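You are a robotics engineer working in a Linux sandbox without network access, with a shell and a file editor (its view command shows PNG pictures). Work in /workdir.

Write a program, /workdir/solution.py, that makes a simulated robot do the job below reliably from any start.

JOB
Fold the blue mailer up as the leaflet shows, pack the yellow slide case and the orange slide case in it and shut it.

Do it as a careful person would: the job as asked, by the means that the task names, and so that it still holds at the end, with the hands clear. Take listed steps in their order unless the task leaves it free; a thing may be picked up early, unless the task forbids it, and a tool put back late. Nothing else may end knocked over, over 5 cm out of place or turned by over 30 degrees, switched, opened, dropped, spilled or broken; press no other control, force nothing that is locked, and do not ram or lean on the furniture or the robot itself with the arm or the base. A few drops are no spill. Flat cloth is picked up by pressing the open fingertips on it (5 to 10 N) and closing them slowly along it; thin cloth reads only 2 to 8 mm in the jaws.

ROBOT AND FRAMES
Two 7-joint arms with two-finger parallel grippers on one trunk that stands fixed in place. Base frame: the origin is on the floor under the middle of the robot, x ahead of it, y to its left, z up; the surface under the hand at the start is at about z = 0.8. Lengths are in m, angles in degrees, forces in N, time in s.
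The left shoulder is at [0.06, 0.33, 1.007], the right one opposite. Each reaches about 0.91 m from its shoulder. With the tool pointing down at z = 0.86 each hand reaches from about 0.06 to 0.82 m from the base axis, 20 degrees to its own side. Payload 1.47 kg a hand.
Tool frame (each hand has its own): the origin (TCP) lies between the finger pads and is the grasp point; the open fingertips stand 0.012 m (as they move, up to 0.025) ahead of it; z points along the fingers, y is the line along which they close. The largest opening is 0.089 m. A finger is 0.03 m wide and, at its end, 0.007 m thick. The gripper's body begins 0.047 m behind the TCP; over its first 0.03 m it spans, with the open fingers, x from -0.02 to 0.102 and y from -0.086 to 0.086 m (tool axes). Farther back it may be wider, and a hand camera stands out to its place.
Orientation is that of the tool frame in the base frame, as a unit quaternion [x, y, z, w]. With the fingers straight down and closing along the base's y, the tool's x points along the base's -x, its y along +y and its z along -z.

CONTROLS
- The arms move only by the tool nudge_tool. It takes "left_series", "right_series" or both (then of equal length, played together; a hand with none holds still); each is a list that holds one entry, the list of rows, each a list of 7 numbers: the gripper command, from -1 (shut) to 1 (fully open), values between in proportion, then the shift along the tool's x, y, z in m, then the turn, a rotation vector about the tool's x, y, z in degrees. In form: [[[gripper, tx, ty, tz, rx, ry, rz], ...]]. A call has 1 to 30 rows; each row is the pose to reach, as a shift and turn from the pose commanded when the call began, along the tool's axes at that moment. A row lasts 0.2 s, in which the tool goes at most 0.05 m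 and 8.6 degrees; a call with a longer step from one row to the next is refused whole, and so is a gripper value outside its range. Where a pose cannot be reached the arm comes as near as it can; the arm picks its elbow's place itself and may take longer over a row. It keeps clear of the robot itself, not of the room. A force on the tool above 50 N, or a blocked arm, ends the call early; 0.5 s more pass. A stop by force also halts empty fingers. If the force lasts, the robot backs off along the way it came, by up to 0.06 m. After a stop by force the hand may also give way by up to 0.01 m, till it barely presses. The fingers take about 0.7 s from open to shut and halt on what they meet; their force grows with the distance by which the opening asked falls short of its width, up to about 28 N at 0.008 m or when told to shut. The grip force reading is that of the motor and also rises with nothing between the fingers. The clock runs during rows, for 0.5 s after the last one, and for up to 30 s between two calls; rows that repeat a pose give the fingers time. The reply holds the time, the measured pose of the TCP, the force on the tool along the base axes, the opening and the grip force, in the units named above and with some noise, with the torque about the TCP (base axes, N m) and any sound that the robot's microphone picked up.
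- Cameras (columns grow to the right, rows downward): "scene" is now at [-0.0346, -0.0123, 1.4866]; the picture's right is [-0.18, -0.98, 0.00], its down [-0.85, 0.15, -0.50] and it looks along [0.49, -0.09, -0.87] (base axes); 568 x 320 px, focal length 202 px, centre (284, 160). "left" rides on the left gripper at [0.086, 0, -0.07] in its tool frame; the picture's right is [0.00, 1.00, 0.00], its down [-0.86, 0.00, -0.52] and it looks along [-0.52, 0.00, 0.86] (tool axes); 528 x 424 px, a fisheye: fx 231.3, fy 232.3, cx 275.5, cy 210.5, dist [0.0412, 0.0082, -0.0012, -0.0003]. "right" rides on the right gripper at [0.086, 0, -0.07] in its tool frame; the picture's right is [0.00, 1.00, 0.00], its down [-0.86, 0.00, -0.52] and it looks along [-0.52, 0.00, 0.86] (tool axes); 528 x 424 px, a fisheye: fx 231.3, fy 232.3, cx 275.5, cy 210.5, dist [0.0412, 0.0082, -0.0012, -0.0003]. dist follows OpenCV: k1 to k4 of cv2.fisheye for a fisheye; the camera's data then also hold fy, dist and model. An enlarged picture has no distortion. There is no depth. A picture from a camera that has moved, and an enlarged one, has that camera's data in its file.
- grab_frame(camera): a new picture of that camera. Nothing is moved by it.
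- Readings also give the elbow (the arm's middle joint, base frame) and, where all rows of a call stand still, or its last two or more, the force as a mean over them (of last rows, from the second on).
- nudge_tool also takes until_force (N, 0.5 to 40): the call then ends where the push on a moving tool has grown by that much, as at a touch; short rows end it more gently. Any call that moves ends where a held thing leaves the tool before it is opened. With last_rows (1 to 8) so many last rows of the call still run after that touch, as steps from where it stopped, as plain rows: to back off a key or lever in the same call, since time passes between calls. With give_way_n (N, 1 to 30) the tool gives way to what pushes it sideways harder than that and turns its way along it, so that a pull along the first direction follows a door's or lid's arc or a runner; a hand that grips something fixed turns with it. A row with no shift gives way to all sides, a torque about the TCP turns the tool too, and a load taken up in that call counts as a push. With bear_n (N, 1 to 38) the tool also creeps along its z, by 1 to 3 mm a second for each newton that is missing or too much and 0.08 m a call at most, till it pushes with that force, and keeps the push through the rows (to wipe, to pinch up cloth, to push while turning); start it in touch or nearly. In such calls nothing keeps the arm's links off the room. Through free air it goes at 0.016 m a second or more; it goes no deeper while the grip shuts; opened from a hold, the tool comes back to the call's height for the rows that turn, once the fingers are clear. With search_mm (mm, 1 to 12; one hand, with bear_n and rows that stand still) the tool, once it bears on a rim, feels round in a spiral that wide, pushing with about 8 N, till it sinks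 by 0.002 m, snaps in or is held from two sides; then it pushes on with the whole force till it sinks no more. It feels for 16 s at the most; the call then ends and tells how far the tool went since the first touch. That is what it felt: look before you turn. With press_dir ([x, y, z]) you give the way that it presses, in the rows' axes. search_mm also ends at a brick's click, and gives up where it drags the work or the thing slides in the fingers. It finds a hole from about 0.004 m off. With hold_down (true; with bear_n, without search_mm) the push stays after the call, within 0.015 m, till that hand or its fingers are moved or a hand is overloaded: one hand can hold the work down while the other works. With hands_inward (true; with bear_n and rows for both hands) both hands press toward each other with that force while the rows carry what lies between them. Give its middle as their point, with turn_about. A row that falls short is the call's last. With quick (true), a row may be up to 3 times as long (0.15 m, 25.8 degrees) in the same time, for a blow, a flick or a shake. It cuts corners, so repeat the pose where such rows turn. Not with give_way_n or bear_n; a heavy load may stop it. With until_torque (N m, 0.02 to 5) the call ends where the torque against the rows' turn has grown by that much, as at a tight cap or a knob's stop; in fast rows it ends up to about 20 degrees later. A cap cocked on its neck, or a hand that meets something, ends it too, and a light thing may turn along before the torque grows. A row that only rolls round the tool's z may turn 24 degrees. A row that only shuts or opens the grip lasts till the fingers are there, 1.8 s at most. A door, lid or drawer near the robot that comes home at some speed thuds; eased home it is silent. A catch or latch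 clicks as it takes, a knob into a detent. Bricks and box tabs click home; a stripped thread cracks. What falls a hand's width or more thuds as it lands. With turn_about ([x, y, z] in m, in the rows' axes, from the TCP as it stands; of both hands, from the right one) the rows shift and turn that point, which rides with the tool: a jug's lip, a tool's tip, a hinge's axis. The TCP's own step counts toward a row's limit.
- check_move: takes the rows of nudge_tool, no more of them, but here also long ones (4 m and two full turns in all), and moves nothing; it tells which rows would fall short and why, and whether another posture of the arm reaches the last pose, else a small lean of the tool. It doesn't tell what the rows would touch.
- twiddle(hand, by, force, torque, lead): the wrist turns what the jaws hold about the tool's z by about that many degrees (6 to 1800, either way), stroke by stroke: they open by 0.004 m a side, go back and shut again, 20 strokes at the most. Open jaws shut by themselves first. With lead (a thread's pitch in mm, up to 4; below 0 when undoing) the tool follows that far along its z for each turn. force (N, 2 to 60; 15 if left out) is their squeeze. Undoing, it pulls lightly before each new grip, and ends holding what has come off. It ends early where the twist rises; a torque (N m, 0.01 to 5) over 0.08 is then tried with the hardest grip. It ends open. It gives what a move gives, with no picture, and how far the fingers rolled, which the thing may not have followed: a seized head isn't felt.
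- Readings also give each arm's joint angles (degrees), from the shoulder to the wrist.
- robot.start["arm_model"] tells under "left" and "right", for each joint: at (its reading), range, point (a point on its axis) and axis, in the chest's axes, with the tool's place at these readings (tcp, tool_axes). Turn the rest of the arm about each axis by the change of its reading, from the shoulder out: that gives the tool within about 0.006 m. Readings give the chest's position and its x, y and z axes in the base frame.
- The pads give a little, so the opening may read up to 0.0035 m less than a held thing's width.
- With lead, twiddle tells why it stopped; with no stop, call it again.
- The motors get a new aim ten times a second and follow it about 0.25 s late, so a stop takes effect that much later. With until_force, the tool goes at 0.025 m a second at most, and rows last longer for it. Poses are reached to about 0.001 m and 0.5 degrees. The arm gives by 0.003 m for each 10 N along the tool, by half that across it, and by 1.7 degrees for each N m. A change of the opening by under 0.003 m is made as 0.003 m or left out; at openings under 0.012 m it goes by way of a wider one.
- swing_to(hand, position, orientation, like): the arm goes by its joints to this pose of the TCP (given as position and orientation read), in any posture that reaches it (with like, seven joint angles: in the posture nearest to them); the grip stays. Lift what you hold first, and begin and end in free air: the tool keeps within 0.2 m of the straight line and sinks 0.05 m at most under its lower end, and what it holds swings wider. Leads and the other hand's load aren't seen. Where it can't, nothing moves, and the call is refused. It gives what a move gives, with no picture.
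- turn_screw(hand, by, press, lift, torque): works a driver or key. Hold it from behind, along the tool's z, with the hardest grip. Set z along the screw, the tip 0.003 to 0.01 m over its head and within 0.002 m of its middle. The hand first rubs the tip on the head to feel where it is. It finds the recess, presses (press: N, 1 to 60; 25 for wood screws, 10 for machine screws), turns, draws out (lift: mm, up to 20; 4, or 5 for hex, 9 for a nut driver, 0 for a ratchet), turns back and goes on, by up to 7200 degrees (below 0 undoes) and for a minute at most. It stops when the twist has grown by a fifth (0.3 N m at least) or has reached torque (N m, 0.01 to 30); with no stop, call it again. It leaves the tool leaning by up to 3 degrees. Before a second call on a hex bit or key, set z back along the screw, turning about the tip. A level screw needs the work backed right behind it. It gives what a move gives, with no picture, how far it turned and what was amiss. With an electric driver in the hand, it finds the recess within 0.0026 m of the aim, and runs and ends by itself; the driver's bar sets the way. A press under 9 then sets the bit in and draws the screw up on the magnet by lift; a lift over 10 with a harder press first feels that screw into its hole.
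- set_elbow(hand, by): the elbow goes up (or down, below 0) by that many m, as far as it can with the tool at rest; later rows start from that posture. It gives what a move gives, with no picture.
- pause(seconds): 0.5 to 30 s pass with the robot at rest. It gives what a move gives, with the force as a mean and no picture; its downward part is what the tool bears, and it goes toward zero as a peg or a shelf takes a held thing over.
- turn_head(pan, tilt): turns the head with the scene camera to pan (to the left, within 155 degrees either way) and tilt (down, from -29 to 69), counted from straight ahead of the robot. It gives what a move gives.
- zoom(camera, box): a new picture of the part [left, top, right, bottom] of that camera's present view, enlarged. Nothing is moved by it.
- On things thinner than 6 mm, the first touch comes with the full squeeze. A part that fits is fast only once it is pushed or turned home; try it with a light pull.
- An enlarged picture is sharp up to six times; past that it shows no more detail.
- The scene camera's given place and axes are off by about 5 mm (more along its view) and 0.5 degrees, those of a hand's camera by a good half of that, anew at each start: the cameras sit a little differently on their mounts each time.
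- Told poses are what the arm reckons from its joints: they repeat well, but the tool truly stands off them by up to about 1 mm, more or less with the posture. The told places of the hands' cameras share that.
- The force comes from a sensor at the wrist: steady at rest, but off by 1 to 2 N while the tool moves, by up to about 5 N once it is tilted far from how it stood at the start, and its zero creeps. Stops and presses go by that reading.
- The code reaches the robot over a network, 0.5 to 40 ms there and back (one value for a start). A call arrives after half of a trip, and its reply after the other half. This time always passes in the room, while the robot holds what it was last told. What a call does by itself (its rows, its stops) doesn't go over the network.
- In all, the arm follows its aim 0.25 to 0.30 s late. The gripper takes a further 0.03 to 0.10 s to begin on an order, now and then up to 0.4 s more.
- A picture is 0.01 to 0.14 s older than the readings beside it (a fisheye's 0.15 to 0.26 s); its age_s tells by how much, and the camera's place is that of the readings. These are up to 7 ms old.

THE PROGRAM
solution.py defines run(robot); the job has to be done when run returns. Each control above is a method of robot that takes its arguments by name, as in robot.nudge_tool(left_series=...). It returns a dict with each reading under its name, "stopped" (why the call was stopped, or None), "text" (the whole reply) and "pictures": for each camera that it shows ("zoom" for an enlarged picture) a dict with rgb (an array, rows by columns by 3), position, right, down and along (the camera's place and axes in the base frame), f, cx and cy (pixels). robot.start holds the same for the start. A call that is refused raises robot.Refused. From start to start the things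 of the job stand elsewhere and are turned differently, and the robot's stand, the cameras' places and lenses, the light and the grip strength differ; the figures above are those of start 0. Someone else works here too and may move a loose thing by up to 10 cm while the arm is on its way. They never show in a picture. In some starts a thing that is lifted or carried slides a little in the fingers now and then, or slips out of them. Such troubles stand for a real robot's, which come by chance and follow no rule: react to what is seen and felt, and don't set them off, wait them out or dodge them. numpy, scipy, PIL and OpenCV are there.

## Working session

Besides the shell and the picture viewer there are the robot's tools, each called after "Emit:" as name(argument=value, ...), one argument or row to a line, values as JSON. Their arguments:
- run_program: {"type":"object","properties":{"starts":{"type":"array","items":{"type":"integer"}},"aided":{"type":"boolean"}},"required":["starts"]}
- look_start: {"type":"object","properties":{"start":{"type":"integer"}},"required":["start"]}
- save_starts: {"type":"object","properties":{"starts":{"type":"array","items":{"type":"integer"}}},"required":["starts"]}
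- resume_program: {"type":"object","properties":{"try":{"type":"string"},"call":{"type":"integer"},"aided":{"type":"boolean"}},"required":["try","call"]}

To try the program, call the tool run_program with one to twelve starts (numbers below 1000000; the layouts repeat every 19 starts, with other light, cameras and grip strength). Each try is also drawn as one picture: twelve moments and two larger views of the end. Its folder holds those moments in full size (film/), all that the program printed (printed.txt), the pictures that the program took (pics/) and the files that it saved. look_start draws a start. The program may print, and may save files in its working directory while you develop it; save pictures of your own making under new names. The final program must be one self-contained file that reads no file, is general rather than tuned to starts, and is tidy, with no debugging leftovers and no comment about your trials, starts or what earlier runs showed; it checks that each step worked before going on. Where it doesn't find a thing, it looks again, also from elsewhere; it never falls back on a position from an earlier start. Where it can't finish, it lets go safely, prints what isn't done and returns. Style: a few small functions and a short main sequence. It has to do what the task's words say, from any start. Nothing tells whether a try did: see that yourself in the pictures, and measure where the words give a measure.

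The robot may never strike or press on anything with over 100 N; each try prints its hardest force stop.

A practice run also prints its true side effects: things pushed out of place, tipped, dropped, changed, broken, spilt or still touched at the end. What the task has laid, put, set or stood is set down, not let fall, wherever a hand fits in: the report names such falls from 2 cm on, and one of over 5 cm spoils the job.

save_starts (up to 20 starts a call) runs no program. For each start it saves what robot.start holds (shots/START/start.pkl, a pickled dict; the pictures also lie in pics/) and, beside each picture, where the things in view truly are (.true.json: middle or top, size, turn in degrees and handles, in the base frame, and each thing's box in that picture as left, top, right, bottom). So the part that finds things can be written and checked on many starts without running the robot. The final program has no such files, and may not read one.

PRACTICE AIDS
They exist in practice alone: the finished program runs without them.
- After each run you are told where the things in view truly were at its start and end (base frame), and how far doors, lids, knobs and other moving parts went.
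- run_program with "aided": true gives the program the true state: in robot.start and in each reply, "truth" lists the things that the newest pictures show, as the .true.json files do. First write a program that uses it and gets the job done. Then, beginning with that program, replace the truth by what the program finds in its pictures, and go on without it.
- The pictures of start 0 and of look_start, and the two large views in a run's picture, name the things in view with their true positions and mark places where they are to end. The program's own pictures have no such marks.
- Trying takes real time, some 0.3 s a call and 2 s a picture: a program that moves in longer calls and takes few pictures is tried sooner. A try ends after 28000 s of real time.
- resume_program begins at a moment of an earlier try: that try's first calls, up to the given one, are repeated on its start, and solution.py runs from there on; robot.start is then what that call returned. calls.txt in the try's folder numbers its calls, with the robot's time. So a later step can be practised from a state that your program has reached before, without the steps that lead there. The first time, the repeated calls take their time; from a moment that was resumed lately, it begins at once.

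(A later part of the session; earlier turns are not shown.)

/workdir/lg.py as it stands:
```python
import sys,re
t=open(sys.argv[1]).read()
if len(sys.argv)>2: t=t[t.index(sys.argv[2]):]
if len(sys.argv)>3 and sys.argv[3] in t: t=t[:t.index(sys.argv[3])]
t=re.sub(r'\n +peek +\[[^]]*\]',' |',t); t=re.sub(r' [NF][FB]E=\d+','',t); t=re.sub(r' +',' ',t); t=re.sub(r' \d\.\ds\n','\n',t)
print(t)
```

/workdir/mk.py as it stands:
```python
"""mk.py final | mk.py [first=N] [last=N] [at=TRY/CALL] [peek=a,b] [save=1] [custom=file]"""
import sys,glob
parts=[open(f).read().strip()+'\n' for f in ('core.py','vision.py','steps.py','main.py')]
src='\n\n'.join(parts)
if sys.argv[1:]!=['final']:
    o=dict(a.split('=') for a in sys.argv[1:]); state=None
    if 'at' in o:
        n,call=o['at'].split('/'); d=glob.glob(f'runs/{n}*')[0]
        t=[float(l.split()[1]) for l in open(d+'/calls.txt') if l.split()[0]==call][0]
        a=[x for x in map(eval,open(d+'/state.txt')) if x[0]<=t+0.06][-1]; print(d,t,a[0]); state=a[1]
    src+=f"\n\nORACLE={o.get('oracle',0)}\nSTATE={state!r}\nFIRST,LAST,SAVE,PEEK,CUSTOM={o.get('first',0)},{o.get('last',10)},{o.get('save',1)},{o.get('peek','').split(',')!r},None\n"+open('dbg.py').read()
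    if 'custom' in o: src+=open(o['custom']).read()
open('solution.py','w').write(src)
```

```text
truly, parts that move: blue mailer back wall turns from 90 (shut) to 0 (open) degrees: -0 at the start, -0 to -0 on the way, 0 at the end; blue mailer inner wall turns from 90 (shut) to 0 (open) degrees: 0 at the start, 0 to 0 on the way, -0 at the end; blue mailer right back ear turns from 90 (shut) to 0 (open) degrees: 0 at the start, 0 to 0 on the way, 0 at the end; blue mailer wall top turns from 90 (shut) to 0 (open) degrees: 0 at the start, 0 to 0 on the way, -0 at the end; blue mailer right side turns from 90 (shut) to 0 (open) degrees: 0 at the start, 0 to 0 on the way, 0 at the end; blue mailer lid turns from 90 (shut) to 0 (open) degrees: 0 at the start, 0 to 0 on the way, -0 at the end; blue mailer left back ear turns from 90 (shut) to 0 (open) degrees: 0 at the start, 0 to 0 on the way, 0 at the end; blue mailer front wall turns from 90 (shut) to 0 (open) degrees: -0 at the start, -0 to -0 on the way, 0 at the end
all done 88.5

start 34: the program ran to its end; ended at 128 s after 124 calls; force stops 0; side effects: none; picture: runs/039_start34/film.png
truly, at the start (base frame, m): blue mailer middle [0.33, 0.118, 0.816], turned 0.0 degrees; yellow slide case middle [0.275, -0.132, 0.824], turned 164.0 degrees; blue mailer inside top [0.33, 0.12, 0.818], turned 0.0 degrees; orange slide case middle [0.398, -0.14, 0.824], turned 0.0 degrees; blue mailer back wall middle [0.33, 0.218, 0.816], turned to -0.0 degrees (shut 90.0, open 0.0); blue mailer right side middle [0.429, 0.118, 0.816], turned to 0.0 degrees (shut 90.0, open 0.0); blue mailer inner wall middle [0.33, -0.032, 0.816], turned to 0.0 degrees (shut 90.0, open 0.0); packing board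 middle [0.33, 0.145, 0.807], turned -90.0 degrees; blue mailer right back ear middle [0.429, 0.217, 0.816], turned to 0.0 degrees (shut 90.0, open 0.0); mailer leaflet middle [0.595, 0.146, 0.933], turned -90.0 degrees; blue mailer wall top middle [0.33, -0.007, 0.816], turned to 0.0 degrees (shut 90.0, open 0.0); blue mailer left side middle [0.231, 0.118, 0.816], turned to 0.0 degrees (shut 90.0, open 0.0); blue mailer front wall middle [0.33, 0.019, 0.816], turned to -0.0 degrees (shut 90.0, open 0.0); blue mailer left back ear middle [0.231, 0.217, 0.816], turned to 0.0 degrees (shut 90.0, open 0.0); blue mailer right front ear middle [0.429, 0.017, 0.816], turned to -0.0 degrees (shut 90.0, open 0.0); blue mailer lid middle [0.33, 0.312, 0.816], turned to 0.0 degrees (shut 90.0, open 0.0)
truly, at the end (base frame, m): blue mailer middle [0.33, 0.118, 0.816], turned 0.0 degrees; yellow slide case middle [0.329, 0.163, 0.827], turned 180.0 degrees; blue mailer inside top [0.33, 0.12, 0.818], turned 0.0 degrees; orange slide case middle [0.331, 0.096, 0.827], turned 0.0 degrees; blue mailer lid middle [0.33, 0.312, 0.816], turned to -0.0 degrees (shut 90.0, open 0.0); blue mailer lid flap middle [0.33, 0.401, 0.816], turned to 0.0 degrees (shut 90.0, open 0.0); packing board middle [0.33, 0.145, 0.807], turned -90.0 degrees; blue mailer right lid wing middle [0.419, 0.314, 0.816], turned to 0.0 degrees (shut 90.0, open 0.0); blue mailer back wall middle [0.33, 0.218, 0.816], turned to 0.0 degrees (shut 90.0, open 0.0); blue mailer left lid wing middle [0.241, 0.314, 0.816], turned to -0.0 degrees (shut 90.0, open 0.0); blue mailer left side middle [0.231, 0.118, 0.817], turned to 0.0 degrees (shut 90.0, open 0.0); blue mailer right side middle [0.429, 0.118, 0.817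], turned to 0.0 degrees (shut 90.0, open 0.0); blue mailer front wall middle [0.33, 0.019, 0.817], turned to 0.0 degrees (shut 90.0, open 0.0); blue mailer wall top middle [0.33, -0.007, 0.817], turned to -0.0 degrees (shut 90.0, open 0.0); blue mailer left back ear middle [0.231, 0.217, 0.817], turned to 0.0 degrees (shut 90.0, open 0.0); blue mailer right back ear middle [0.429, 0.217, 0.817], turned to 0.0 degrees (shut 90.0, open 0.0)
truly, parts that move: blue mailer back wall turns from 90 (shut) to 0 (open) degrees: -0 at the start, -0 to -0 on the way, 0 at the end; blue mailer right side turns from 90 (shut) to 0 (open) degrees: 0 at the start, 0 to 0 on the way, 0 at the end; blue mailer inner wall turns from 90 (shut) to 0 (open) degrees: 0 at the start, 0 to 0 on the way, -0 at the end; blue mailer right back ear turns from 90 (shut) to 0 (open) degrees: 0 at the start, 0 to 0 on the way, 0 at the end; blue mailer wall top turns from 90 (shut) to 0 (open) degrees: 0 at the start, 0 to 0 on the way, -0 at the end; blue mailer left side turns from 90 (shut) to 0 (open) degrees: 0 at the start, 0 to 0 on the way, 0 at the end; blue mailer front wall turns from 90 (shut) to 0 (open) degrees: -0 at the start, -0 to -0 on the way, 0 at the end; blue mailer left back ear turns from 90 (shut) to 0 (open) degrees: 0 at the start, 0 to 0 on the way, 0 at the end
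all done 128.5

start 36: the program ran to its end; ended at 89 s after 82 calls; force stops 0; side effects: none; picture: runs/039_start36/film.png
truly, at the start (base frame, m): blue mailer middle [0.319, 0.107, 0.816], turned 0.0 degrees; yellow slide case middle [0.249, -0.151, 0.824], turned 0.0 degrees; blue mailer inside top [0.319, 0.109, 0.818], turned 0.0 degrees; orange slide case middle [0.352, -0.202, 0.824], turned 96.0 degrees; blue mailer right side middle [0.418, 0.107, 0.816], turned to 0.0 degrees (shut 90.0, open 0.0); blue mailer back wall middle [0.319, 0.206, 0.816], turned to -0.0 degrees (shut 90.0, open 0.0); blue mailer right back ear middle [0.418, 0.205, 0.816], turned to 0.0 degrees (shut 90.0, open 0.0); packing board middle [0.319, 0.134, 0.807], turned -90.0 degrees; blue mailer inner wall middle [0.318, -0.044, 0.816], turned to 0.0 degrees (shut 90.0, open 0.0); blue mailer right front ear middle [0.417, 0.005, 0.816], turned to -0.0 degrees (shut 90.0, open 0.0); mailer leaflet middle [0.58, 0.145, 0.933], turned -90.0 degrees; blue mailer wall top middle [0.318, -0.018, 0.816], turned to 0.0 degrees (shut 90.0, open 0.0); blue mailer front wall middle [0.318, 0.008, 0.816], turned to -0.0 degrees (shut 90.0, open 0.0); blue mailer left side middle [0.219, 0.108, 0.816], turned to 0.0 degrees (shut 90.0, open 0.0); booklet middle [0.55, -0.31, 0.803], turned -97.0 degrees; booklet middle [0.55, -0.31, 0.801], turned -86.0 degrees
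truly, at the end (base frame, m): blue mailer middle [0.319, 0.107, 0.816], turned 0.0 degrees; yellow slide case middle [0.32, 0.148, 0.827], turned 0.0 degrees; blue mailer inside top [0.319, 0.109, 0.818], turned 0.0 degrees; orange slide case middle [0.319, 0.082, 0.827], turned 179.0 degrees; blue mailer lid middle [0.319, 0.3, 0.817], turned to -0.0 degrees (shut 90.0, open 0.0); blue mailer lid flap middle [0.32, 0.39, 0.816], turned to 0.0 degrees (shut 90.0, open 0.0); packing board middle [0.319, 0.134, 0.807], turned -90.0 degrees; blue mailer left lid wing middle [0.23, 0.304, 0.817], turned to 0.0 degrees (shut 90.0, open 0.0); blue mailer right lid wing middle [0.408, 0.303, 0.817], turned to 0.0 degrees (shut 90.0, open 0.0); blue mailer front wall middle [0.318, 0.008, 0.817], turned to 0.0 degrees (shut 90.0, open 0.0); blue mailer right side middle [0.418, 0.107, 0.817], turned to 0.0 degrees (shut 90.0, open 0.0); blue mailer left side middle [0.219, 0.108, 0.817], turned to 0.0 degrees (shut 90.0, open 0.0); blue mailer back wall middle [0.319, 0.206, 0.816], turned to 0.0 degrees (shut 90.0, open 0.0); blue mailer wall top middle [0.318, -0.018, 0.817], turned to -0.0 degrees (shut 90.0, open 0.0); blue mailer right back ear middle [0.418, 0.205, 0.817], turned to 0.0 degrees (shut 90.0, open 0.0); blue mailer right front ear middle [0.417, 0.005, 0.817], turned to 0.0 degrees (shut 90.0, open 0.0)
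truly, parts that move: blue mailer right side turns from 90 (shut) to 0 (open) degrees: 0 at the start, 0 to 0 on the way, 0 at the end; blue mailer back wall turns from 90 (shut) to 0 (open) degrees: -0 at the start, -0 to -0 on the way, 0 at the end; blue mailer right back ear turns from 90 (shut) to 0 (open) degrees: 0 at the start, 0 to 0 on the way, 0 at the end; blue mailer inner wall turns from 90 (shut) to 0 (open) degrees: 0 at the start, 0 to 0 on the way, -0 at the end; blue mailer right front ear turns from 90 (shut) to 0 (open) degrees: -0 at the start, -0 to -0 on the way, 0 at the end; blue mailer wall top turns from 90 (shut) to 0 (open) degrees: 0 at the start, 0 to 0 on the way, -0 at the end; blue mailer front wall turns from 90 (shut) to 0 (open) degrees: -0 at the start, -0 to -0 on the way, 0 at the end; blue mailer left side turns from 90 (shut) to 0 (open) degrees: 0 at the start, 0 to 0 on the way, 0 at the end
all done 88.7

start 25: the program ran to its end; ended at 95 s after 83 calls; force stops 0; side effects: none; picture: runs/039_start25/film.png
truly, at the start (base frame, m): blue mailer middle [0.38, 0.218, 0.816], turned 0.0 degrees; yellow slide case middle [0.289, -0.023, 0.824], turned -89.0 degrees; blue mailer inside top [0.38, 0.22, 0.818], turned 0.0 degrees; orange slide case middle [0.426, -0.051, 0.824], turned 2.0 degrees; blue mailer inner wall middle [0.38, 0.068, 0.816], turned to 0.0 degrees (shut 90.0, open 0.0); blue mailer back wall middle [0.38, 0.318, 0.816], turned to -0.0 degrees (shut 90.0, open 0.0); blue mailer wall top middle [0.38, 0.093, 0.816], turned to 0.0 degrees (shut 90.0, open 0.0); blue mailer left back ear middle [0.281, 0.317, 0.816], turned to 0.0 degrees (shut 90.0, open 0.0); packing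 board middle [0.38, 0.245, 0.807], turned -90.0 degrees; blue mailer left side middle [0.281, 0.218, 0.816], turned to 0.0 degrees (shut 90.0, open 0.0); blue mailer front wall middle [0.38, 0.119, 0.816], turned to -0.0 degrees (shut 90.0, open 0.0); blue mailer right back ear middle [0.479, 0.317, 0.816], turned to 0.0 degrees (shut 90.0, open 0.0); blue mailer lid middle [0.38, 0.412, 0.816], turned to 0.0 degrees (shut 90.0, open 0.0); blue mailer right side middle [0.479, 0.218, 0.816], turned to 0.0 degrees (shut 90.0, open 0.0); blue mailer right front ear middle [0.479, 0.117, 0.816], turned to -0.0 degrees (shut 90.0, open 0.0); blue mailer left lid wing middle [0.291, 0.415, 0.816], turned to 0.0 degrees (shut 90.0, open 0.0)
truly, at the end (base frame, m): blue mailer middle [0.38, 0.218, 0.816], turned 0.0 degrees; yellow slide case middle [0.381, 0.262, 0.827], turned 0.0 degrees; blue mailer inside top [0.38, 0.22, 0.818], turned 0.0 degrees; orange slide case middle [0.38, 0.196, 0.827], turned 0.0 degrees; blue mailer lid middle [0.38, 0.412, 0.816], turned to -0.0 degrees (shut 90.0, open 0.0); blue mailer lid flap middle [0.38, 0.501, 0.816], turned to 0.0 degrees (shut 90.0, open 0.0); packing board middle [0.38, 0.245, 0.807], turned -90.0 degrees; blue mailer left lid wing middle [0.291, 0.415, 0.816], turned to -0.0 degrees (shut 90.0, open 0.0); blue mailer back wall middle [0.38, 0.318, 0.816], turned to 0.0 degrees (shut 90.0, open 0.0); blue mailer right lid wing middle [0.469, 0.415, 0.816], turned to 0.0 degrees (shut 90.0, open 0.0); blue mailer right side middle [0.479, 0.219, 0.817], turned to 0.0 degrees (shut 90.0, open 0.0); blue mailer left side middle [0.281, 0.218, 0.816], turned to 0.0 degrees (shut 90.0, open 0.0); blue mailer front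 wall middle [0.38, 0.119, 0.817], turned to 0.0 degrees (shut 90.0, open 0.0); blue mailer wall top middle [0.38, 0.093, 0.817], turned to -0.0 degrees (shut 90.0, open 0.0); blue mailer right back ear middle [0.479, 0.317, 0.817], turned to 0.0 degrees (shut 90.0, open 0.0); blue mailer left back ear middle [0.281, 0.317, 0.817], turned to 0.0 degrees (shut 90.0, open 0.0)
truly, parts that move: blue mailer inner wall turns from 90 (shut) to 0 (open) degrees: 0 at the start, 0 to 0 on the way, -0 at the end; blue mailer back wall turns from 90 (shut) to 0 (open) degrees: -0 at the start, -0 to -0 on the way, 0 at the end; blue mailer wall top turns from 90 (shut) to 0 (open) degrees: 0 at the start, 0 to 0 on the way, -0 at the end; blue mailer left back ear turns from 90 (shut) to 0 (open) degrees: 0 at the start, 0 to 0 on the way, 0 at the end; blue mailer left side turns from 90 (shut) to 0 (open) degrees: 0 at the start, 0 to 0 on the way, 0 at the end; blue mailer front wall turns from 90 (shut) to 0 (open) degrees: -0 at the start, -0 to -0 on the way, 0 at the end; blue mailer right back ear turns from 90 (shut) to 0 (open) degrees: 0 at the start, 0 to 0 on the way, 0 at the end; blue mailer lid turns from 90 (shut) to 0 (open) degrees: 0 at the start, 0 to 0 on the way, -0 at the end
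all done 94.8

start 32: the program ran to its end; ended at 96 s after 82 calls; force stops 0; side effects: none; picture: runs/039_start32/film.png
truly, at the start (base frame, m): blue mailer middle [0.43, 0.068, 0.816], turned 0.0 degrees; yellow slide case middle [0.362, -0.19, 0.824], turned 0.0 degrees; blue mailer inside top [0.43, 0.07, 0.818], turned 0.0 degrees; orange slide case middle [0.459, -0.2, 0.824], turned -95.0 degrees; blue mailer left side middle [0.331, 0.068, 0.816], turned to 0.0 degrees (shut 90.0, open 0.0); blue mailer inner wall middle [0.43, -0.082, 0.816], turned to 0.0 degrees (shut 90.0, open 0.0); blue mailer left back ear middle [0.331, 0.167, 0.816], turned to 0.0 degrees (shut 90.0, open 0.0); blue mailer back wall middle [0.43, 0.168, 0.816], turned to -0.0 degrees (shut 90.0, open 0.0); packing board middle [0.43, 0.095, 0.807], turned -90.0 degrees; blue mailer wall top middle [0.43, -0.057, 0.816], turned to 0.0 degrees (shut 90.0, open 0.0); blue mailer left front ear middle [0.331, -0.033, 0.816], turned to -0.0 degrees (shut 90.0, open 0.0); blue mailer front wall middle [0.43, -0.031, 0.816], turned to -0.0 degrees (shut 90.0, open 0.0); blue mailer right side middle [0.529, 0.068, 0.816], turned to 0.0 degrees (shut 90.0, open 0.0); blue mailer right back ear middle [0.529, 0.167, 0.816], turned to 0.0 degrees (shut 90.0, open 0.0); blue mailer lid middle [0.43, 0.262, 0.816], turned to 0.0 degrees (shut 90.0, open 0.0); blue mailer left lid wing middle [0.341, 0.264, 0.816], turned to 0.0 degrees (shut 90.0, open 0.0)
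truly, at the end (base frame, m): blue mailer middle [0.43, 0.068, 0.816], turned 0.0 degrees; yellow slide case middle [0.43, 0.11, 0.827], turned 0.0 degrees; blue mailer inside top [0.43, 0.07, 0.818], turned 0.0 degrees; orange slide case middle [0.43, 0.045, 0.827], turned -180.0 degrees; blue mailer lid middle [0.43, 0.262, 0.816], turned to -0.0 degrees (shut 90.0, open 0.0); blue mailer lid flap middle [0.43, 0.351, 0.816], turned to 0.0 degrees (shut 90.0, open 0.0); packing board middle [0.43, 0.095, 0.807], turned -90.0 degrees; blue mailer right lid wing middle [0.519, 0.264, 0.816], turned to 0.0 degrees (shut 90.0, open 0.0); blue mailer left lid wing middle [0.341, 0.264, 0.816], turned to 0.0 degrees (shut 90.0, open 0.0); blue mailer left side middle [0.331, 0.068, 0.817], turned to 0.0 degrees (shut 90.0, open 0.0); blue mailer back wall middle [0.43, 0.168, 0.816], turned to 0.0 degrees (shut 90.0, open 0.0); blue mailer front wall middle [0.43, -0.031, 0.817], turned to 0.0 degrees (shut 90.0, open 0.0); blue mailer right side middle [0.529, 0.068, 0.817], turned to 0.0 degrees (shut 90.0, open 0.0); blue mailer wall top middle [0.43, -0.057, 0.817], turned to -0.0 degrees (shut 90.0, open 0.0); blue mailer left back ear middle [0.331, 0.167, 0.817], turned to 0.0 degrees (shut 90.0, open 0.0); blue mailer right back ear middle [0.529, 0.167, 0.817], turned to 0.0 degrees (shut 90.0, open 0.0)
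truly, parts that move: blue mailer left side turns from 90 (shut) to 0 (open) degrees: 0 at the start, 0 to 0 on the way, 0 at the end; blue mailer inner wall turns from 90 (shut) to 0 (open) degrees: 0 at the start, 0 to 0 on the way, -0 at the end; blue mailer left back ear turns from 90 (shut) to 0 (open) degrees: 0 at the start, 0 to 0 on the way, 0 at the end; blue mailer back wall turns from 90 (shut) to 0 (open) degrees: -0 at the start, -0 to -0 on the way, 0 at the end; blue mailer wall top turns from 90 (shut) to 0 (open) degrees: 0 at the start, 0 to 0 on the way, -0 at the end; blue mailer left front ear turns from 90 (shut) to 0 (open) degrees: -0 at the start, -0 to -0 on the way, 0 at the end; blue mailer front wall turns from 90 (shut) to 0 (open) degrees: -0 at the start, -0 to -0 on the way, 0 at the end; blue mailer right side turns from 90 (shut) to 0 (open) degrees: 0 at the start, 0 to 0 on the way, 0 at the end
all done 95.7
```

```bash
cd /workdir
for r in runs/039*; do echo -n "${r#runs/039_}: "; grep "  case " $r/log.txt | awk '{$1="";$2=""; print}' | tr -d '.[]' | sed 's/  */ /g; s/ -0/ 0/g' | awk '{s=$1" "$2","$3","$4" t"$6; if(s!=p)printf "%s |",s; p=s}' | cut -c1-330; echo; done; python lg.py runs/039_start34/log.txt "== pack the orange" | grep -E "cs|pick|place|case" | cut -c1-110 | head -n 40; cat runs/039_start28/log.txt | cut -c1-150; ls runs/039_start28/pics | grep png | tr '\n' ' '
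```

```text
start20: y -2,0,17 t0 |y -1,1,0 t0 |y -1,0,0 t4 |y 0,0,1 t4 |y 0,1,1 t4 |y 1,0,1 t3 |y 1,0,2 t0 |y 2,-1,22 t0 |o -1,0,19 t0 |o -1,0,2 t0 |o -1,-1,2 t0 |o -1,-1,1 t2 |o -1,0,2 t3 |o -1,0,2 t1 |o -1,0,3 t0 |o -1,0,29 t0 |

start21: y 1,2,16 t0 |y 0,1,-2 t0 |y 0,0,-2 t0 |y 0,0,-1 t1 |y 0,0,-1 t2 |y 0,0,-1 t1 |y 0,0,0 t0 |y 0,-1,22 t0 |o -3,1,20 t13 |o -3,1,2 t13 |o -2,-1,2 t13 |o -2,0,2 t5 |o -2,-1,2 t5 |o -2,-1,2 t4 |o -2,-1,5 t0 |o -2,0,30 t0 |

start25: y 0,1,16 t0 |y 0,0,-1 t0 |y 0,-1,-1 t0 |y 0,0,-1 t2 |y 0,-1,-1 t2 |y 1,0,-2 t1 |y 1,0,-1 t0 |y 1,0,21 t0 |o -2,0,18 t0 |o -1,-1,1 t0 |o -1,0,1 t0 |o 0,0,1 t2 |o -1,0,1 t2 |o 0,0,1 t0 |o -1,1,0 t0 |o 0,-1,22 t0 |

start28: 
start32: y -2,-1,17 t0 |y -1,0,0 t0 |y -2,0,1 t0 |y -2,0,1 t1 |y -2,0,0 t1 |y -2,-1,1 t1 |y -1,0,1 t0 |y 0,-1,22 t0 |o 1,0,18 t0 |o 1,0,1 t0 |o 1,0,2 t3 |o -1,1,1 t4 |o -1,0,1 t2 |o 0,-1,2 t0 |o 0,-1,27 t0 |

start34: y -1,0,17 t0 |y -1,0,-1 t0 |y -1,0,0 t0 |y -2,0,-1 t1 |y -2,0,0 t1 |y -1,0,0 t1 |y -1,0,0 t0 |y -1,0,22 t0 |o 1,0,17 t0 |o 0,1,0 t0 |o 0,0,0 t0 |o -1,1,64 t0 |o 0,1,16 t0 |o 0,1,0 t0 |o 0,0,0 t0 |o -1,0,64 t0 |o 0,0,17 t0 |o 0,0,0 t0 |o 0,0,0 t2 |o 0,1,0 t1 |o 0,0,1 t0 |o 1,0,22 t0 |

start36: y -1,-1,14 t0 |y -1,-1,-2 t0 |y -1,0,-2 t0 |y -1,-1,-2 t0 |y -1,0,-2 t1 |y -1,0,-3 t1 |y -1,0,-2 t0 |y -1,-1,21 t0 |o -2,1,17 t0 |o -2,0,0 t0 |o -2,0,0 t2 |o -2,0,0 t3 |o -2,0,0 t1 |o -1,-1,1 t0 |o -1,-1,26 t0 |

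start38: y 0,1,16 t0 |y 0,1,-1 t0 |y 0,0,-1 t0 |y 0,0,-1 t2 |y 0,0,-1 t1 |y 0,0,0 t0 |y 1,-1,22 t0 |o -1,0,12 t18 |o -1,0,-5 t18 |o -1,0,-5 t19 |o -1,0,-6 t21 |o -1,0,-5 t21 |o -1,0,-6 t21 |o -1,0,3 t0 |o -1,1,28 t0 |

start46: y -1,-1,17 t0 |y 0,0,0 t0 |y 0,1,0 t0 |y -1,0,1 t3 |y 0,0,0 t3 |y 0,0,0 t2 |y -1,0,0 t1 |y -1,0,1 t0 |y 0,-1,22 t0 |o -2,-1,19 t0 |o -1,-2,2 t0 |o -1,-1,2 t0 |o -1,-1,2 t4 |o -2,0,2 t2 |o -2,0,4 t0 |o -2,-1,29 t0 |

start56: y 1,-1,10 t25 |y 1,-1,-7 t25 |y 0,1,-6 t24 |y 0,0,-6 t20 |y -1,0,-6 t20 |y 0,0,-6 t20 |y 0,1,2 t0 |y 1,1,22 t0 |o 0,0,18 t0 |o 0,0,1 t0 |o 1,1,1 t0 |o 1,1,1 t2 |o 2,1,1 t3 |o 1,0,1 t1 |o 1,0,2 t0 |o 3,-1,22 t0 |

== pack the orange slide case 54.0 [-17 -41 11 154 8 66 78] [ 46 12 14 106 -3 63 61]
 cs14 [ 397.8 -139.2 825.1 -0.1 -1.8 0.3] [41, 55] err [-0.2 0.8 1.1] -0.1 tilt 0
 69.0 pick r e=-0.1,-0.2,-0.3 F=0.1,0.0,-0.3 g=72.0/0 
 case 15 o [ 1. 0. 17.] 0 0
 70.3 pick r e=0.6,0.2,-0.4 F=-0.1,0.1,-0.2 g=72.0/0 
 case 16 o [-0. 1. -0.] 0 0
 71.9 pick r e=0.4,0.2,-0.1 F=0.0,0.1,-0.4 g=54.9/22 
 case 17 o [-0. -0. -0.] 0 0
 74.7 pick r e=-0.1,0.4,-0.2 F=0.0,0.0,-0.3 g=46.3/0 
 case 18 o [-1. 1. 64.] 0 0
 cs20 [ 397.2 -138.8 824.9 0.1 -1.7 0.5] [37, 48] err [0.2 1.2 0.9] 0.1 tilt 0
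 91.0 pick r e=-0.2,-0.1,-0.6 F=-0.2,-0.3,0.0 g=72.0/0 
 case 21 o [-0. 1. 16.] 0 0
 92.3 pick r e=-0.1,0.1,0.1 F=0.1,-0.2,-0.1 g=72.0/0 
 case 22 o [-0. 1. 0.] 0 0
 93.9 pick r e=-0.2,0.0,-0.0 F=-0.4,-0.2,0.6 g=55.1/24 
 case 23 o [-0. 0. -0.] 0 0
 96.2 pick r e=0.0,-0.4,0.0 F=0.0,0.0,-0.2 g=45.2/0 
 case 24 o [-1. -0. 64.] 0 0
 cs26 [ 396.2 -138.8 824.8 -0.1 -1.9 0.7] [36, 54] err [0.2 0.2 0.8] -0.1 tilt 0
 112.2 pick r e=-0.3,0.3,-0.1 F=0.2,0.1,0.1 g=72.0/0 
 case 27 o [ 0. 0. 17.] 0 0
 113.5 pick r e=0.0,0.1,0.0 F=0.0,0.0,-0.2 g=72.0/0 
 case 28 o [-0. 0. -0.] 0 0
 115.1 pick r e=0.1,0.1,0.2 F=0.1,-0.3,0.2 g=54.9/22 
 case 29 o [-0. 0. -0.] 0 0
 117.0 pick r e=-0.3,0.3,0.7 F=0.1,-0.2,-1.0 g=54.9/23 
 case 30 o [0. 0. 0.] 0 2
 119.8 place r e=0.0,-0.3,-0.8 F=0.2,-0.2,-1.1 g=54.9/22 
 case 31 o [-0. 0. -0.] 0 2
 122.9 place r e=0.4,0.8,4.1 F=-1.2,-1.3,6.1 g=54.9/22 
 case 32 o [ 0. 1. -0.] 0 1
 124.8 place r e=0.3,0.7,4.1 F=0.1,-0.1,-0.1 g=60.3/0 
 case 33 o [0. 0. 1.] 0 0
 126.0 place r e=-0.2,0.3,-0.1 F=0.1,0.1,-0.2 g=60.3/0 
 case 34 o [ 1. 0. 22.] 0 0
 cs35 [332.6 97.6 828.8 -0.3 0.9 0.2] [40] err [1.6 1.6 1.8] -0.3 tilt 0
== find the blank 0.0 [  82  -48  -44  124  -32   95 -134] [  61  -12  -31  113   -6   77 -148]
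    SWING left [ -2.   0.   0. 143.   0.  72. -71.] [-1.7, -26.8, -8.6, 145.0, -4.4, 61.6, -97.5] 5.1
    20.6 find_blank r e=0.0,0.0,0.0 F=-0.1,-0.2,0.4 g=0.0/22 STOP
mount [-0.04  0.45 -7.97  0.12 -0.11  0.32] [-0.6  -1.5  -2.38 -0.16 -0.27 -0.  ] [380.3 167.3 815.7   0.1]
== pack the yellow slide case 20.6 [-34 -28  21 145  11  62  69] [ 76  27 -24 105  14  52 136]
   sv1 t=29 [164, 149] [0.7 1.2 0.2]   2.5s
FAILED pack the yellow slide case 51.6 the yellow slide case is not to be found
000_left.png 000_right.png 000_scene.png 001_left.png 002_right.png 003_scene.png 008_left.png 009_right.png 013_left.png 014_right.png 017_left.png 018_right.png 026_right.png 029_right.png 033_right.png 036_right.png 040_right.png 043_right.png 047_right.png 050_right.png 
```

```bash
cd /workdir && ls && wc -l core.py vision.py steps.py main.py dbg.py mk.py exp.py && cat core.py
```

```text
ann.py
cam.py
core.py
dbg.py
exp.py
kin.py
lg.py
lib.py
main.py
mk.py
mont.py
old
pics
runs
shots
solution.py
start0
steps.py
steps_031.py
t2.py
t3.py
t4.py
t5.py
t6.py
t7.py
tab.py
vision.py
vision_old.py
vtest.py
  153 core.py
  230 vision.py
  434 steps.py
   23 main.py
  102 dbg.py
   13 mk.py
    2 exp.py
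  957 total
"""Folds the blue mailer, packs the two slide cases in it and shuts it. Lengths in mm, angles in degrees.

The mailer's frame has its origin under the middle of the base, y toward the lid and x away from the robot.
A hand's pose is the array (x, y, z of the TCP, yaw, lean vector, finger gap).
"""
import re

import cv2
import numpy as np
from scipy.ndimage import binary_fill_holes
from scipy.optimize import least_squares
from scipy.spatial.transform import Rotation as Rot

X, Y, Z = np.eye(3)
OTHER = {'left': 'right', 'right': 'left'}
SIDE = {'left': 1, 'right': -1}
TRAVEL_HEIGHT = 135
ENOUGH_EDGE_POINTS = 38


class Unfinished(Exception):
    pass


# ---------------------------------------------------------------- arms

def turn(axis, degrees):
    return Rot.from_rotvec(np.radians(degrees) * np.asarray(axis, float))


def wrap(degrees, period=360):
    return (degrees + period / 2) % period - period / 2


def swing(flat, up, angle):
    """A panel's direction and its outer normal at a fold angle."""
    c, s = np.cos(np.radians(angle)), np.sin(np.radians(angle))
    return flat * c + up * s, flat * s - up * c


def attitude(yaw, lean):
    """Fingers down, turned by yaw, with the wrist leant toward the vector lean."""
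    return turn(np.cross(Z, lean), 1) * turn(Z, yaw) * turn(Y, 180)


def tip_length(gap):
    return np.sqrt(55.0 ** 2 - (gap / 2 - 8) ** 2) - 29.4


def pose(point, yaw, lean, gap, pad=None):
    """Hand pose with the fingertips' middle at point, or the inner face of the finger on the side pad."""
    hand = attitude(yaw, lean)
    tcp = point - tip_length(gap) * hand.apply(Z)
    if pad is not None:
        tcp = tcp - gap / 2 * np.sign(hand.apply(Y) @ pad) * hand.apply(Y)
    return np.r_[tcp, yaw, lean, gap]


def shifted(hand_pose, by):
    return hand_pose + np.r_[by, np.zeros(5)]


class Arms:
    """Keeps the poses that the hands were last told, and turns waypoints into rows."""

    def __init__(self, robot):
        self.robot, self.reply, self.clicks = robot, robot.start, 0
        self.mount = {camera: np.zeros(6) for camera in ('left', 'right', 'scene')}
        self.zero = {hand: np.zeros(3) for hand in OTHER}
        self.aim = {hand: np.r_[np.zeros(7), self.gap(hand)] for hand in OTHER}
        self.aim = {hand: self.measured(hand) for hand in OTHER}

    def position(self, hand):
        return 1000 * np.array(self.reply[hand + '_position'])

    def gap(self, hand):
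        return 1000 * self.reply[hand + '_finger_gap']

    def force(self, hand):
        return self.reply[hand + '_force'] - self.zero[hand]

    def measured(self, hand):
        reached, aim = Rot.from_quat(self.reply[hand + '_orientation']), self.aim[hand]
        up = -reached.apply(Z)
        lean = np.r_[up[:2], 0] * np.degrees(1 / np.sinc(np.arccos(min(up[2], 1)) / np.pi))
        yaw = -(attitude(0, lean).inv() * reached).as_rotvec(degrees=True)[2]
        return np.r_[self.position(hand), aim[3] + wrap(yaw - aim[3]), lean, aim[7]]

    def rows(self, hand, poses):
        start = self.aim[hand]
        back = attitude(start[3], start[4:7]).inv()
        return [np.r_[np.clip(p[7] / 44.5 - 1, -1, 1), back.apply(p[:3] - start[:3]) / 1000,
                      (back * attitude(p[3], p[4:7])).as_rotvec(degrees=True)].tolist() for p in poses]

    def plan(self, ways, step):
        """Equally many poses for each hand, at most step apart, through the waypoints."""
        now, path = self.aim, {hand: [] for hand in ways}
        for i in range(max(map(len, ways.values()))):
            goal = {hand: way[min(i, len(way) - 1)] for hand, way in ways.items()}
            size = max(max(np.linalg.norm(c[:3]) / step, (abs(c[3]) + np.linalg.norm(c[4:7])) / 8.4)
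                       for c in (goal[hand] - now[hand] for hand in ways))
            for hand in ways:
                path[hand] += list(np.linspace(now[hand], goal[hand], int(size) + 2)[1:])
            now = goal
        return path

    def move(self, ways, step=40, rest=0, **options):
        """Leads the hands through their waypoints, and tells whether nothing stopped them."""
        path = {hand: poses + poses[-1:] * rest for hand, poses in self.plan(ways, step).items()}
        while any(path.values()):
            part = {hand: poses[:30] for hand, poses in path.items()}
            self.reply = self.robot.nudge_tool(**{h + '_series': [self.rows(h, p)] for h, p in part.items()}, **options)
            self.clicks += ' '.join(re.findall('heard:.*', self.reply['text'])).count('click')
            stop = self.reply['stopped']
            row = int((re.findall(r'row (\d+)', stop) or [1])[0]) if stop else 30
            self.aim.update({hand: poses[:row][-1] for hand, poses in part.items()})
            path = {hand: poses[row:] or poses[-1:] * bool(stop) for hand, poses in path.items()}
            if stop:  # A stop makes both hands' measured poses their aims, so a holding hand must press anew.
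                idle = {hand: [self.aim[hand]] for hand in OTHER if hand not in path}
                self.aim = {hand: self.measured(hand) for hand in OTHER}
                if 'left the tool' not in stop:
                    return False
                path = self.plan({**idle, **path}, step)
        return True

    def raise_elbow(self, hand, goal):
        """Swings the arm to goal with the elbow on top, if it has drifted to where the shoulder's range runs out."""
        first, _, third, elbow, _, wrist, roll = self.reply[hand + '_joint angles']
        if abs(third) > 30:
            self.reply = self.robot.swing_to(hand=hand, position=(goal[:3] / 1000).tolist(),
                                             orientation=attitude(goal[3], goal[4:7]).as_quat().tolist(),
                                             like=[first + third, 0, 0, elbow, 0, wrist, roll])

    def shift(self, hand, by, step=3, **options):
        return self.move({hand: [shifted(self.aim[hand], by)]}, step, **options)

    def press(self, hand, force):
        """Bears down with the force, and keeps the push straight."""
        for share in (0.5, 0.8, 1, 1, 1):
            excess = self.force(hand) - share * force * Z
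            if np.linalg.norm(excess) > 3:
                self.shift(hand, excess * (0.4, 0.3, 0.42))
        if self.force(hand)[2] < force / 2:
            raise Unfinished('the holding hand does not bear on the mailer')

    def settle(self, hand, limit):
        """Makes up for the arm's give, with no more force than limit."""
        goal = self.aim[hand][:3]
        for _ in range(5):
            short = goal - self.position(hand)
            if np.linalg.norm(short) < 1.2 or np.linalg.norm(self.force(hand)) > limit:
                break
            self.shift(hand, short * min(1, 3.5 / np.linalg.norm(short)))
```

```bash
cd /workdir && cat vision.py
```

```text
# ---------------------------------------------------------------- shapes

def mirrored(half):
    return half + [(-x, y) for x, y in half[::-1]]


# Panels of the blank: parent, direction away from the crease, distance of the crease, outline.
PANELS = {
    'base': (None, X, 0, mirrored([(76.5, -76.5), (76.5, 76.5)])),
    'front wall': ('base', -Y, 76.5, mirrored([(78, -121.5), (78, -76.5)])),
    'wall top': ('front wall', -Y, 121.5, mirrored([(74, -128), (74, -121.5)])),
    'inner wall': ('wall top', -Y, 128, mirrored([(71, -172), (74, -128)])),
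    'back wall': ('base', Y, 76.5, mirrored([(76.5, 76.5), (76.5, 122)])),
    'lid': ('back wall', Y, 122, mirrored([(72, 122), (72, 264.5)])),
    'tuck': ('lid', Y, 264.5, mirrored([(67, 264.5), (55, 301)]))}
ENDS = {'near': -1, 'far': 1}
PANELS.update({
    f'{end} {part}': (parent, flat, crease, [(sign * x, y) for x, y in corners[::sign]])
    for end, sign in ENDS.items() for part, parent, flat, crease, corners in (
        ('side', 'base', sign * X, 76.5, [(76.5, -74), (121.5, -74), (121.5, 74), (76.5, 74)]),
        ('back ear', end + ' side', Y, 74, [(80, 74), (120, 74), (120, 105), (110, 125.5), (80, 125.5)]),
        ('front ear', end + ' side', -Y, 73.5, [(80, -132), (110, -132), (120, -113), (120, -73.5), (80, -73.5)]),
        ('wing', 'lid', sign * X, 72, [(72, 129), (88, 138), (101, 152), (108.5, 168), (108.5, 243), (72, 257)]))})
CASE = np.array([103, 54, 17])


def mailer_faces(place, angles):
    """Both faces of every panel, each anticlockwise seen from outside; place is x, y, z, yaw."""
    frames, faces = {None: (turn(Z, place[3]).as_matrix(), place[:3] + 1.5 * Z)}, []
    for name, (parent, flat, crease, corners) in PANELS.items():
        axes, origin = frames[parent]
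        fold = cv2.Rodrigues(np.radians(angles.get(name, 0)) * np.array([flat[1], -flat[0], 0]))[0]
        axes, origin = frames[name] = axes @ fold, origin + axes @ (flat - fold @ flat) * crease
        middle = origin + np.array(corners) @ axes.T[:2]
        faces += [middle + 1.5 * axes[:, 2], middle[::-1] - 1.5 * axes[:, 2]]
    return faces


def case_faces(case):
    """The faces of a slide case, given as x, y, z, yaw and the x and y of its lean."""
    top = np.array([(1, 1, 1), (-1, 1, 1), (-1, -1, 1), (1, -1, 1)]) / 2
    cube = [np.roll(face, axis, 1) for face in (top, top[::-1] - Z) for axis in range(3)]
    return list(attitude(case[3], np.r_[case[4:], 0]).apply(np.vstack(cube) * CASE).reshape(6, 4, 3) + case[:3])


class Box:
    """What is known of the mailer: its place and the angles of its creases."""

    def __init__(self):
        self.place, self.angles = np.array([400, 0, 815.0, 0]), dict.fromkeys(list(PANELS)[1:], 0.0)

    def way(self, vector):
        return turn(Z, self.place[3]).apply(vector)

    def at(self, points):
        return self.place[:3] + self.way(points)

    def local(self, points):
        return turn(Z, -self.place[3]).apply(points - self.place[:3])

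    def pose(self, point, yaw, lean=0 * Z, gap=0, pad=None):
        return pose(self.at(point), yaw + self.place[3], self.way(lean), gap, None if pad is None else self.way(pad))


# ---------------------------------------------------------------- sight

def tint(rgb, colour):
    """How strongly each pixel has the colour, whatever its brightness; from 0.25 on it counts."""
    r, g, b = cv2.split(cv2.GaussianBlur(rgb.astype(np.float32), (0, 0), 0.7))
    if colour == 'blue':
        return np.maximum(0, (b - r) / (b + r + 20))
    red, green, bright = (r - g) / (r + g + 20), (g - b) / (g + b + 20), np.clip(r / 50 - 1, 0, 1)
    if colour == 'yellow':
        return np.clip(2 * green - 3 * red - 10 * np.maximum(0, 0.06 - red), 0, 1) * bright
    wood = min(0.13, np.median(np.r_[red[(red > 0.04) & (r > 100)], 0.1]))
    return np.clip(3 * (red - wood) + 0.05 - 5 * np.maximum(0, 0.5 * red - green), 0, 1) * bright


class View:
    """One colour of a picture; mount is the shift and turn by which the camera is off its told place."""

    def __init__(self, picture, colour, mount):
        self.picture, self.tint, self.mount = picture, tint(picture['rgb'], colour), mount

    def camera(self):
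        axes = np.array([self.picture[key] for key in ('right', 'down', 'along')])
        eye = 1000 * self.picture['position'] + self.mount[:3] @ axes
        return eye, cv2.Rodrigues(np.radians(self.mount[3:]))[0] @ axes

    def project(self, points):
        lens, (eye, axes) = self.picture, self.camera()
        seen = (points - eye) @ axes.T
        off = np.linalg.norm(seen[..., :2], axis=-1, keepdims=True) + 1e-9
        angle = np.minimum(np.arctan2(off, seen[..., 2:]), 1.55)
        radius = angle * np.polyval([*lens['dist'][::-1], 1], angle ** 2) if 'dist' in lens else np.tan(angle)
        return seen[..., :2] / off * radius * (lens['f'], lens.get('fy', lens['f'])) + (lens['cx'], lens['cy']) - 0.5

    def read(self, pixels):
        return cv2.remap(self.tint, pixels.astype(np.float32), None, cv2.INTER_LINEAR)

    def share(self, points):
        return (self.read(self.project(points)[None]) > 0.25).mean()


def grid(ranges):
    return np.mgrid[ranges].reshape(3, -1).T


def look(arms, colour, cameras=OTHER):
    return [View(arms.robot.grab_frame(camera=c)['pictures'][c], colour, arms.mount[c]) for c in cameras]


def hidden(points, eye, faces):
    """Which of the points lie behind one of the faces."""
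    covered, rays = np.zeros(len(points), bool), points - eye
    for face, normal in faces:
        share = (face[0] - eye) @ normal / (rays @ normal - 1e-9)
        inward = np.cross(normal, np.roll(face, -1, 0) - face)
        within = (eye + share[:, None] * rays) @ inward.T > (face * inward).sum(1)
        covered |= within.all(1) & (share > 0) & (share < 0.995)
    return covered


def outline(view, faces):
    """Points along the visible edges: their blends of the corners, their pixels, and the way into their faces."""
    corners, eye = np.vstack(faces), view.camera()[0]
    unit, blends, facing, first = np.eye(len(corners)), [np.zeros((0, 2, len(corners)))], [], 0
    for face in faces:
        normal, ray = np.cross(face[1] - face[0], face[2] - face[1]), eye - face.mean(0)
        slant = normal @ ray / np.linalg.norm(normal) / np.linalg.norm(ray)
        if slant > 0:
            facing.append((face, normal))
        if not 0 < slant < 0.08:
            for a, b in zip(first + np.arange(len(face)), first + np.roll(np.arange(len(face)), -1)):
                shares = np.linspace(0, 1, int(np.linalg.norm(corners[b] - corners[a]) / 5) + 1)[1:-1]
                blends.append(unit[a] + (shares[:, None] + (0, 0.01))[..., None] * (unit[b] - unit[a]))
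        first += len(face)
    blends = np.concatenate(blends)
    pixels, ahead = view.project(blends @ corners).transpose(1, 0, 2)
    inward = (ahead - pixels)[:, ::-1] * (1, -1)
    inward /= np.linalg.norm(inward, axis=1, keepdims=True) + 1e-9
    shown = ~hidden(blends[:, 0] @ corners, eye, facing) & ((pixels > 5) & (pixels + 5 < view.tint.shape[::-1])).all(1)
    return blends[shown, 0], pixels[shown], inward[shown]


def edges(view, faces, reach):
    """The outline, moved to where the colour begins within reach pixels of it."""
    blends, pixels, inward = outline(view, faces)
    if not len(pixels):
        return blends, pixels, inward
    steps = np.arange(-reach, reach + 0.1, 0.5)
    inner, outer = (view.read(pixels[:, None] + (steps[:, None] + off) * inward[:, None]) for off in (1.5, -1.5))
    rise = np.maximum(inner - outer, 0) * (inner > 0.25)
    best = steps[np.argmax(rise * (1 - 0.4 * abs(steps) / reach), axis=1)]
    near = rise ** 4 * (abs(steps - best[:, None]) <= 1.5) + 1e-12
    found = (near.max(1) > 0.12 ** 4) & (abs(best) < reach)
    return blends[found], (pixels + (near @ steps / near.sum(1))[:, None] * inward)[found], inward[found]


def agreement(views, faces):
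    """How long a stretch of the colour's edges the outline lies on, in steps of 8 pixels."""
    return sum(len(np.unique(edges(view, faces, 2)[1] // 8, axis=0)) for view in views)


def fit(views, shape, guess, spread, reaches=(10, 6, 4, 3)):
    """The values, within about spread of guess, at which the faces shape(values) match the views."""
    def values(change):
        return guess + change @ np.diag(spread)[spread > 0]

    def misses(change):
        corners = np.vstack(shape(values(change)))
        off = np.concatenate([((view.project(blends @ corners) - pixels) * inward).sum(1)
                              for view, (blends, pixels, inward) in zip(views, found)])
        return np.r_[np.sign(off) * reach / 5 * np.sqrt(np.log1p((5 * off / reach) ** 2)), change]
    change = np.zeros((spread > 0).sum())
    for reach in reaches:
        faces = shape(values(change))
        found = [edges(view, faces, reach) for view in views]
        change = least_squares(misses, change, max_nfev=8).x
    return values(change)


def search(views, faces, height, yaws):
    """Scans the table for the footprint of the faces; gives x, y, z, yaw and the share that has the colour."""
    table = np.stack(np.mgrid[100:850:4, -700:800:4, height:height + 1:2], -1)[:, :, 0]
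    plan = np.float32(binary_fill_holes(np.max([view.read(view.project(table)) for view in views], 0) > 0.25))
    half, best = int(abs(np.vstack(faces)).max() / 3) + 5, (-np.inf,)
    for yaw in yaws:
        stamp = np.zeros((2 * half + 1,) * 2, np.float32)
        for face in faces:
            cv2.fillConvexPoly(stamp, np.rint(turn(Z, yaw).apply(face)[:, 1::-1] / 4 + half).astype(np.int32), 1)
        score = cv2.filter2D(plan, -1, (2 * stamp - cv2.dilate(stamp, np.ones((7, 7)))) / stamp.sum())
        best = max(best, (score.max(), *table.reshape(-1, 3)[score.argmax()], yaw))
    return np.array(best[1:], float), best[0]


def best_shift(view, faces):
    """The level shift that lays the outline best on the colour's edges, and how well it does."""
    blends, _, inward = outline(view, faces)
    shifts = grid(np.s_[-110:111:5, -110:111:5, 0:1])
    pixels = view.project(blends @ np.vstack(faces) + shifts[:, None])
    score = np.clip(view.read(pixels + 3 * inward) - view.read(pixels - 3 * inward), 0, 0.3).sum(1)
    return score.max(), shifts[score.argmax()].tolist()


def survey(box, views, *creases):
    """Measures the mailer's place and the named creases' angles; tells whether the views show the mailer."""
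    def shape(values):
        return mailer_faces(values[:4], dict(zip(box.angles, values[4:])))

    def score(values):
        return agreement(views, shape(values)) / len(views)

    def refined(values, slide, reaches):
        play = [8 if name in creases else 0.7 * (angle > 20) for name, angle in box.angles.items()]
        return fit(views, shape, values, np.r_[slide, slide, 0, slide / 4, play], reaches)
    angles = list(box.angles.values())
    (_, shift), yaw = max((best_shift(views[0], mailer_faces(box.place + (0, 0, 0, yaw), box.angles)), yaw)
                          for yaw in range(-20, 21, 4))
    kept, moved = (refined(np.r_[box.place + by, angles], 5, (10, 6, 4)) for by in (0, np.r_[shift, yaw]))
    values = moved if score(moved) > 1.2 * score(kept) else kept
    for name in creases:
        index = 4 + list(box.angles).index(name)
        trials = [np.r_[values[:index], angle, values[index + 1:]] for angle in range(-18, 121, 3)]
        values = max([values] + trials, key=lambda trial: score(trial) - abs(trial[index] - box.angles[name]) / 6)
    values = refined(values, 2, (6, 3))
    if score(values) < ENOUGH_EDGE_POINTS:
        return False
    box.place, box.angles = values[:4], dict(zip(box.angles, values[4:]))
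    return True
```

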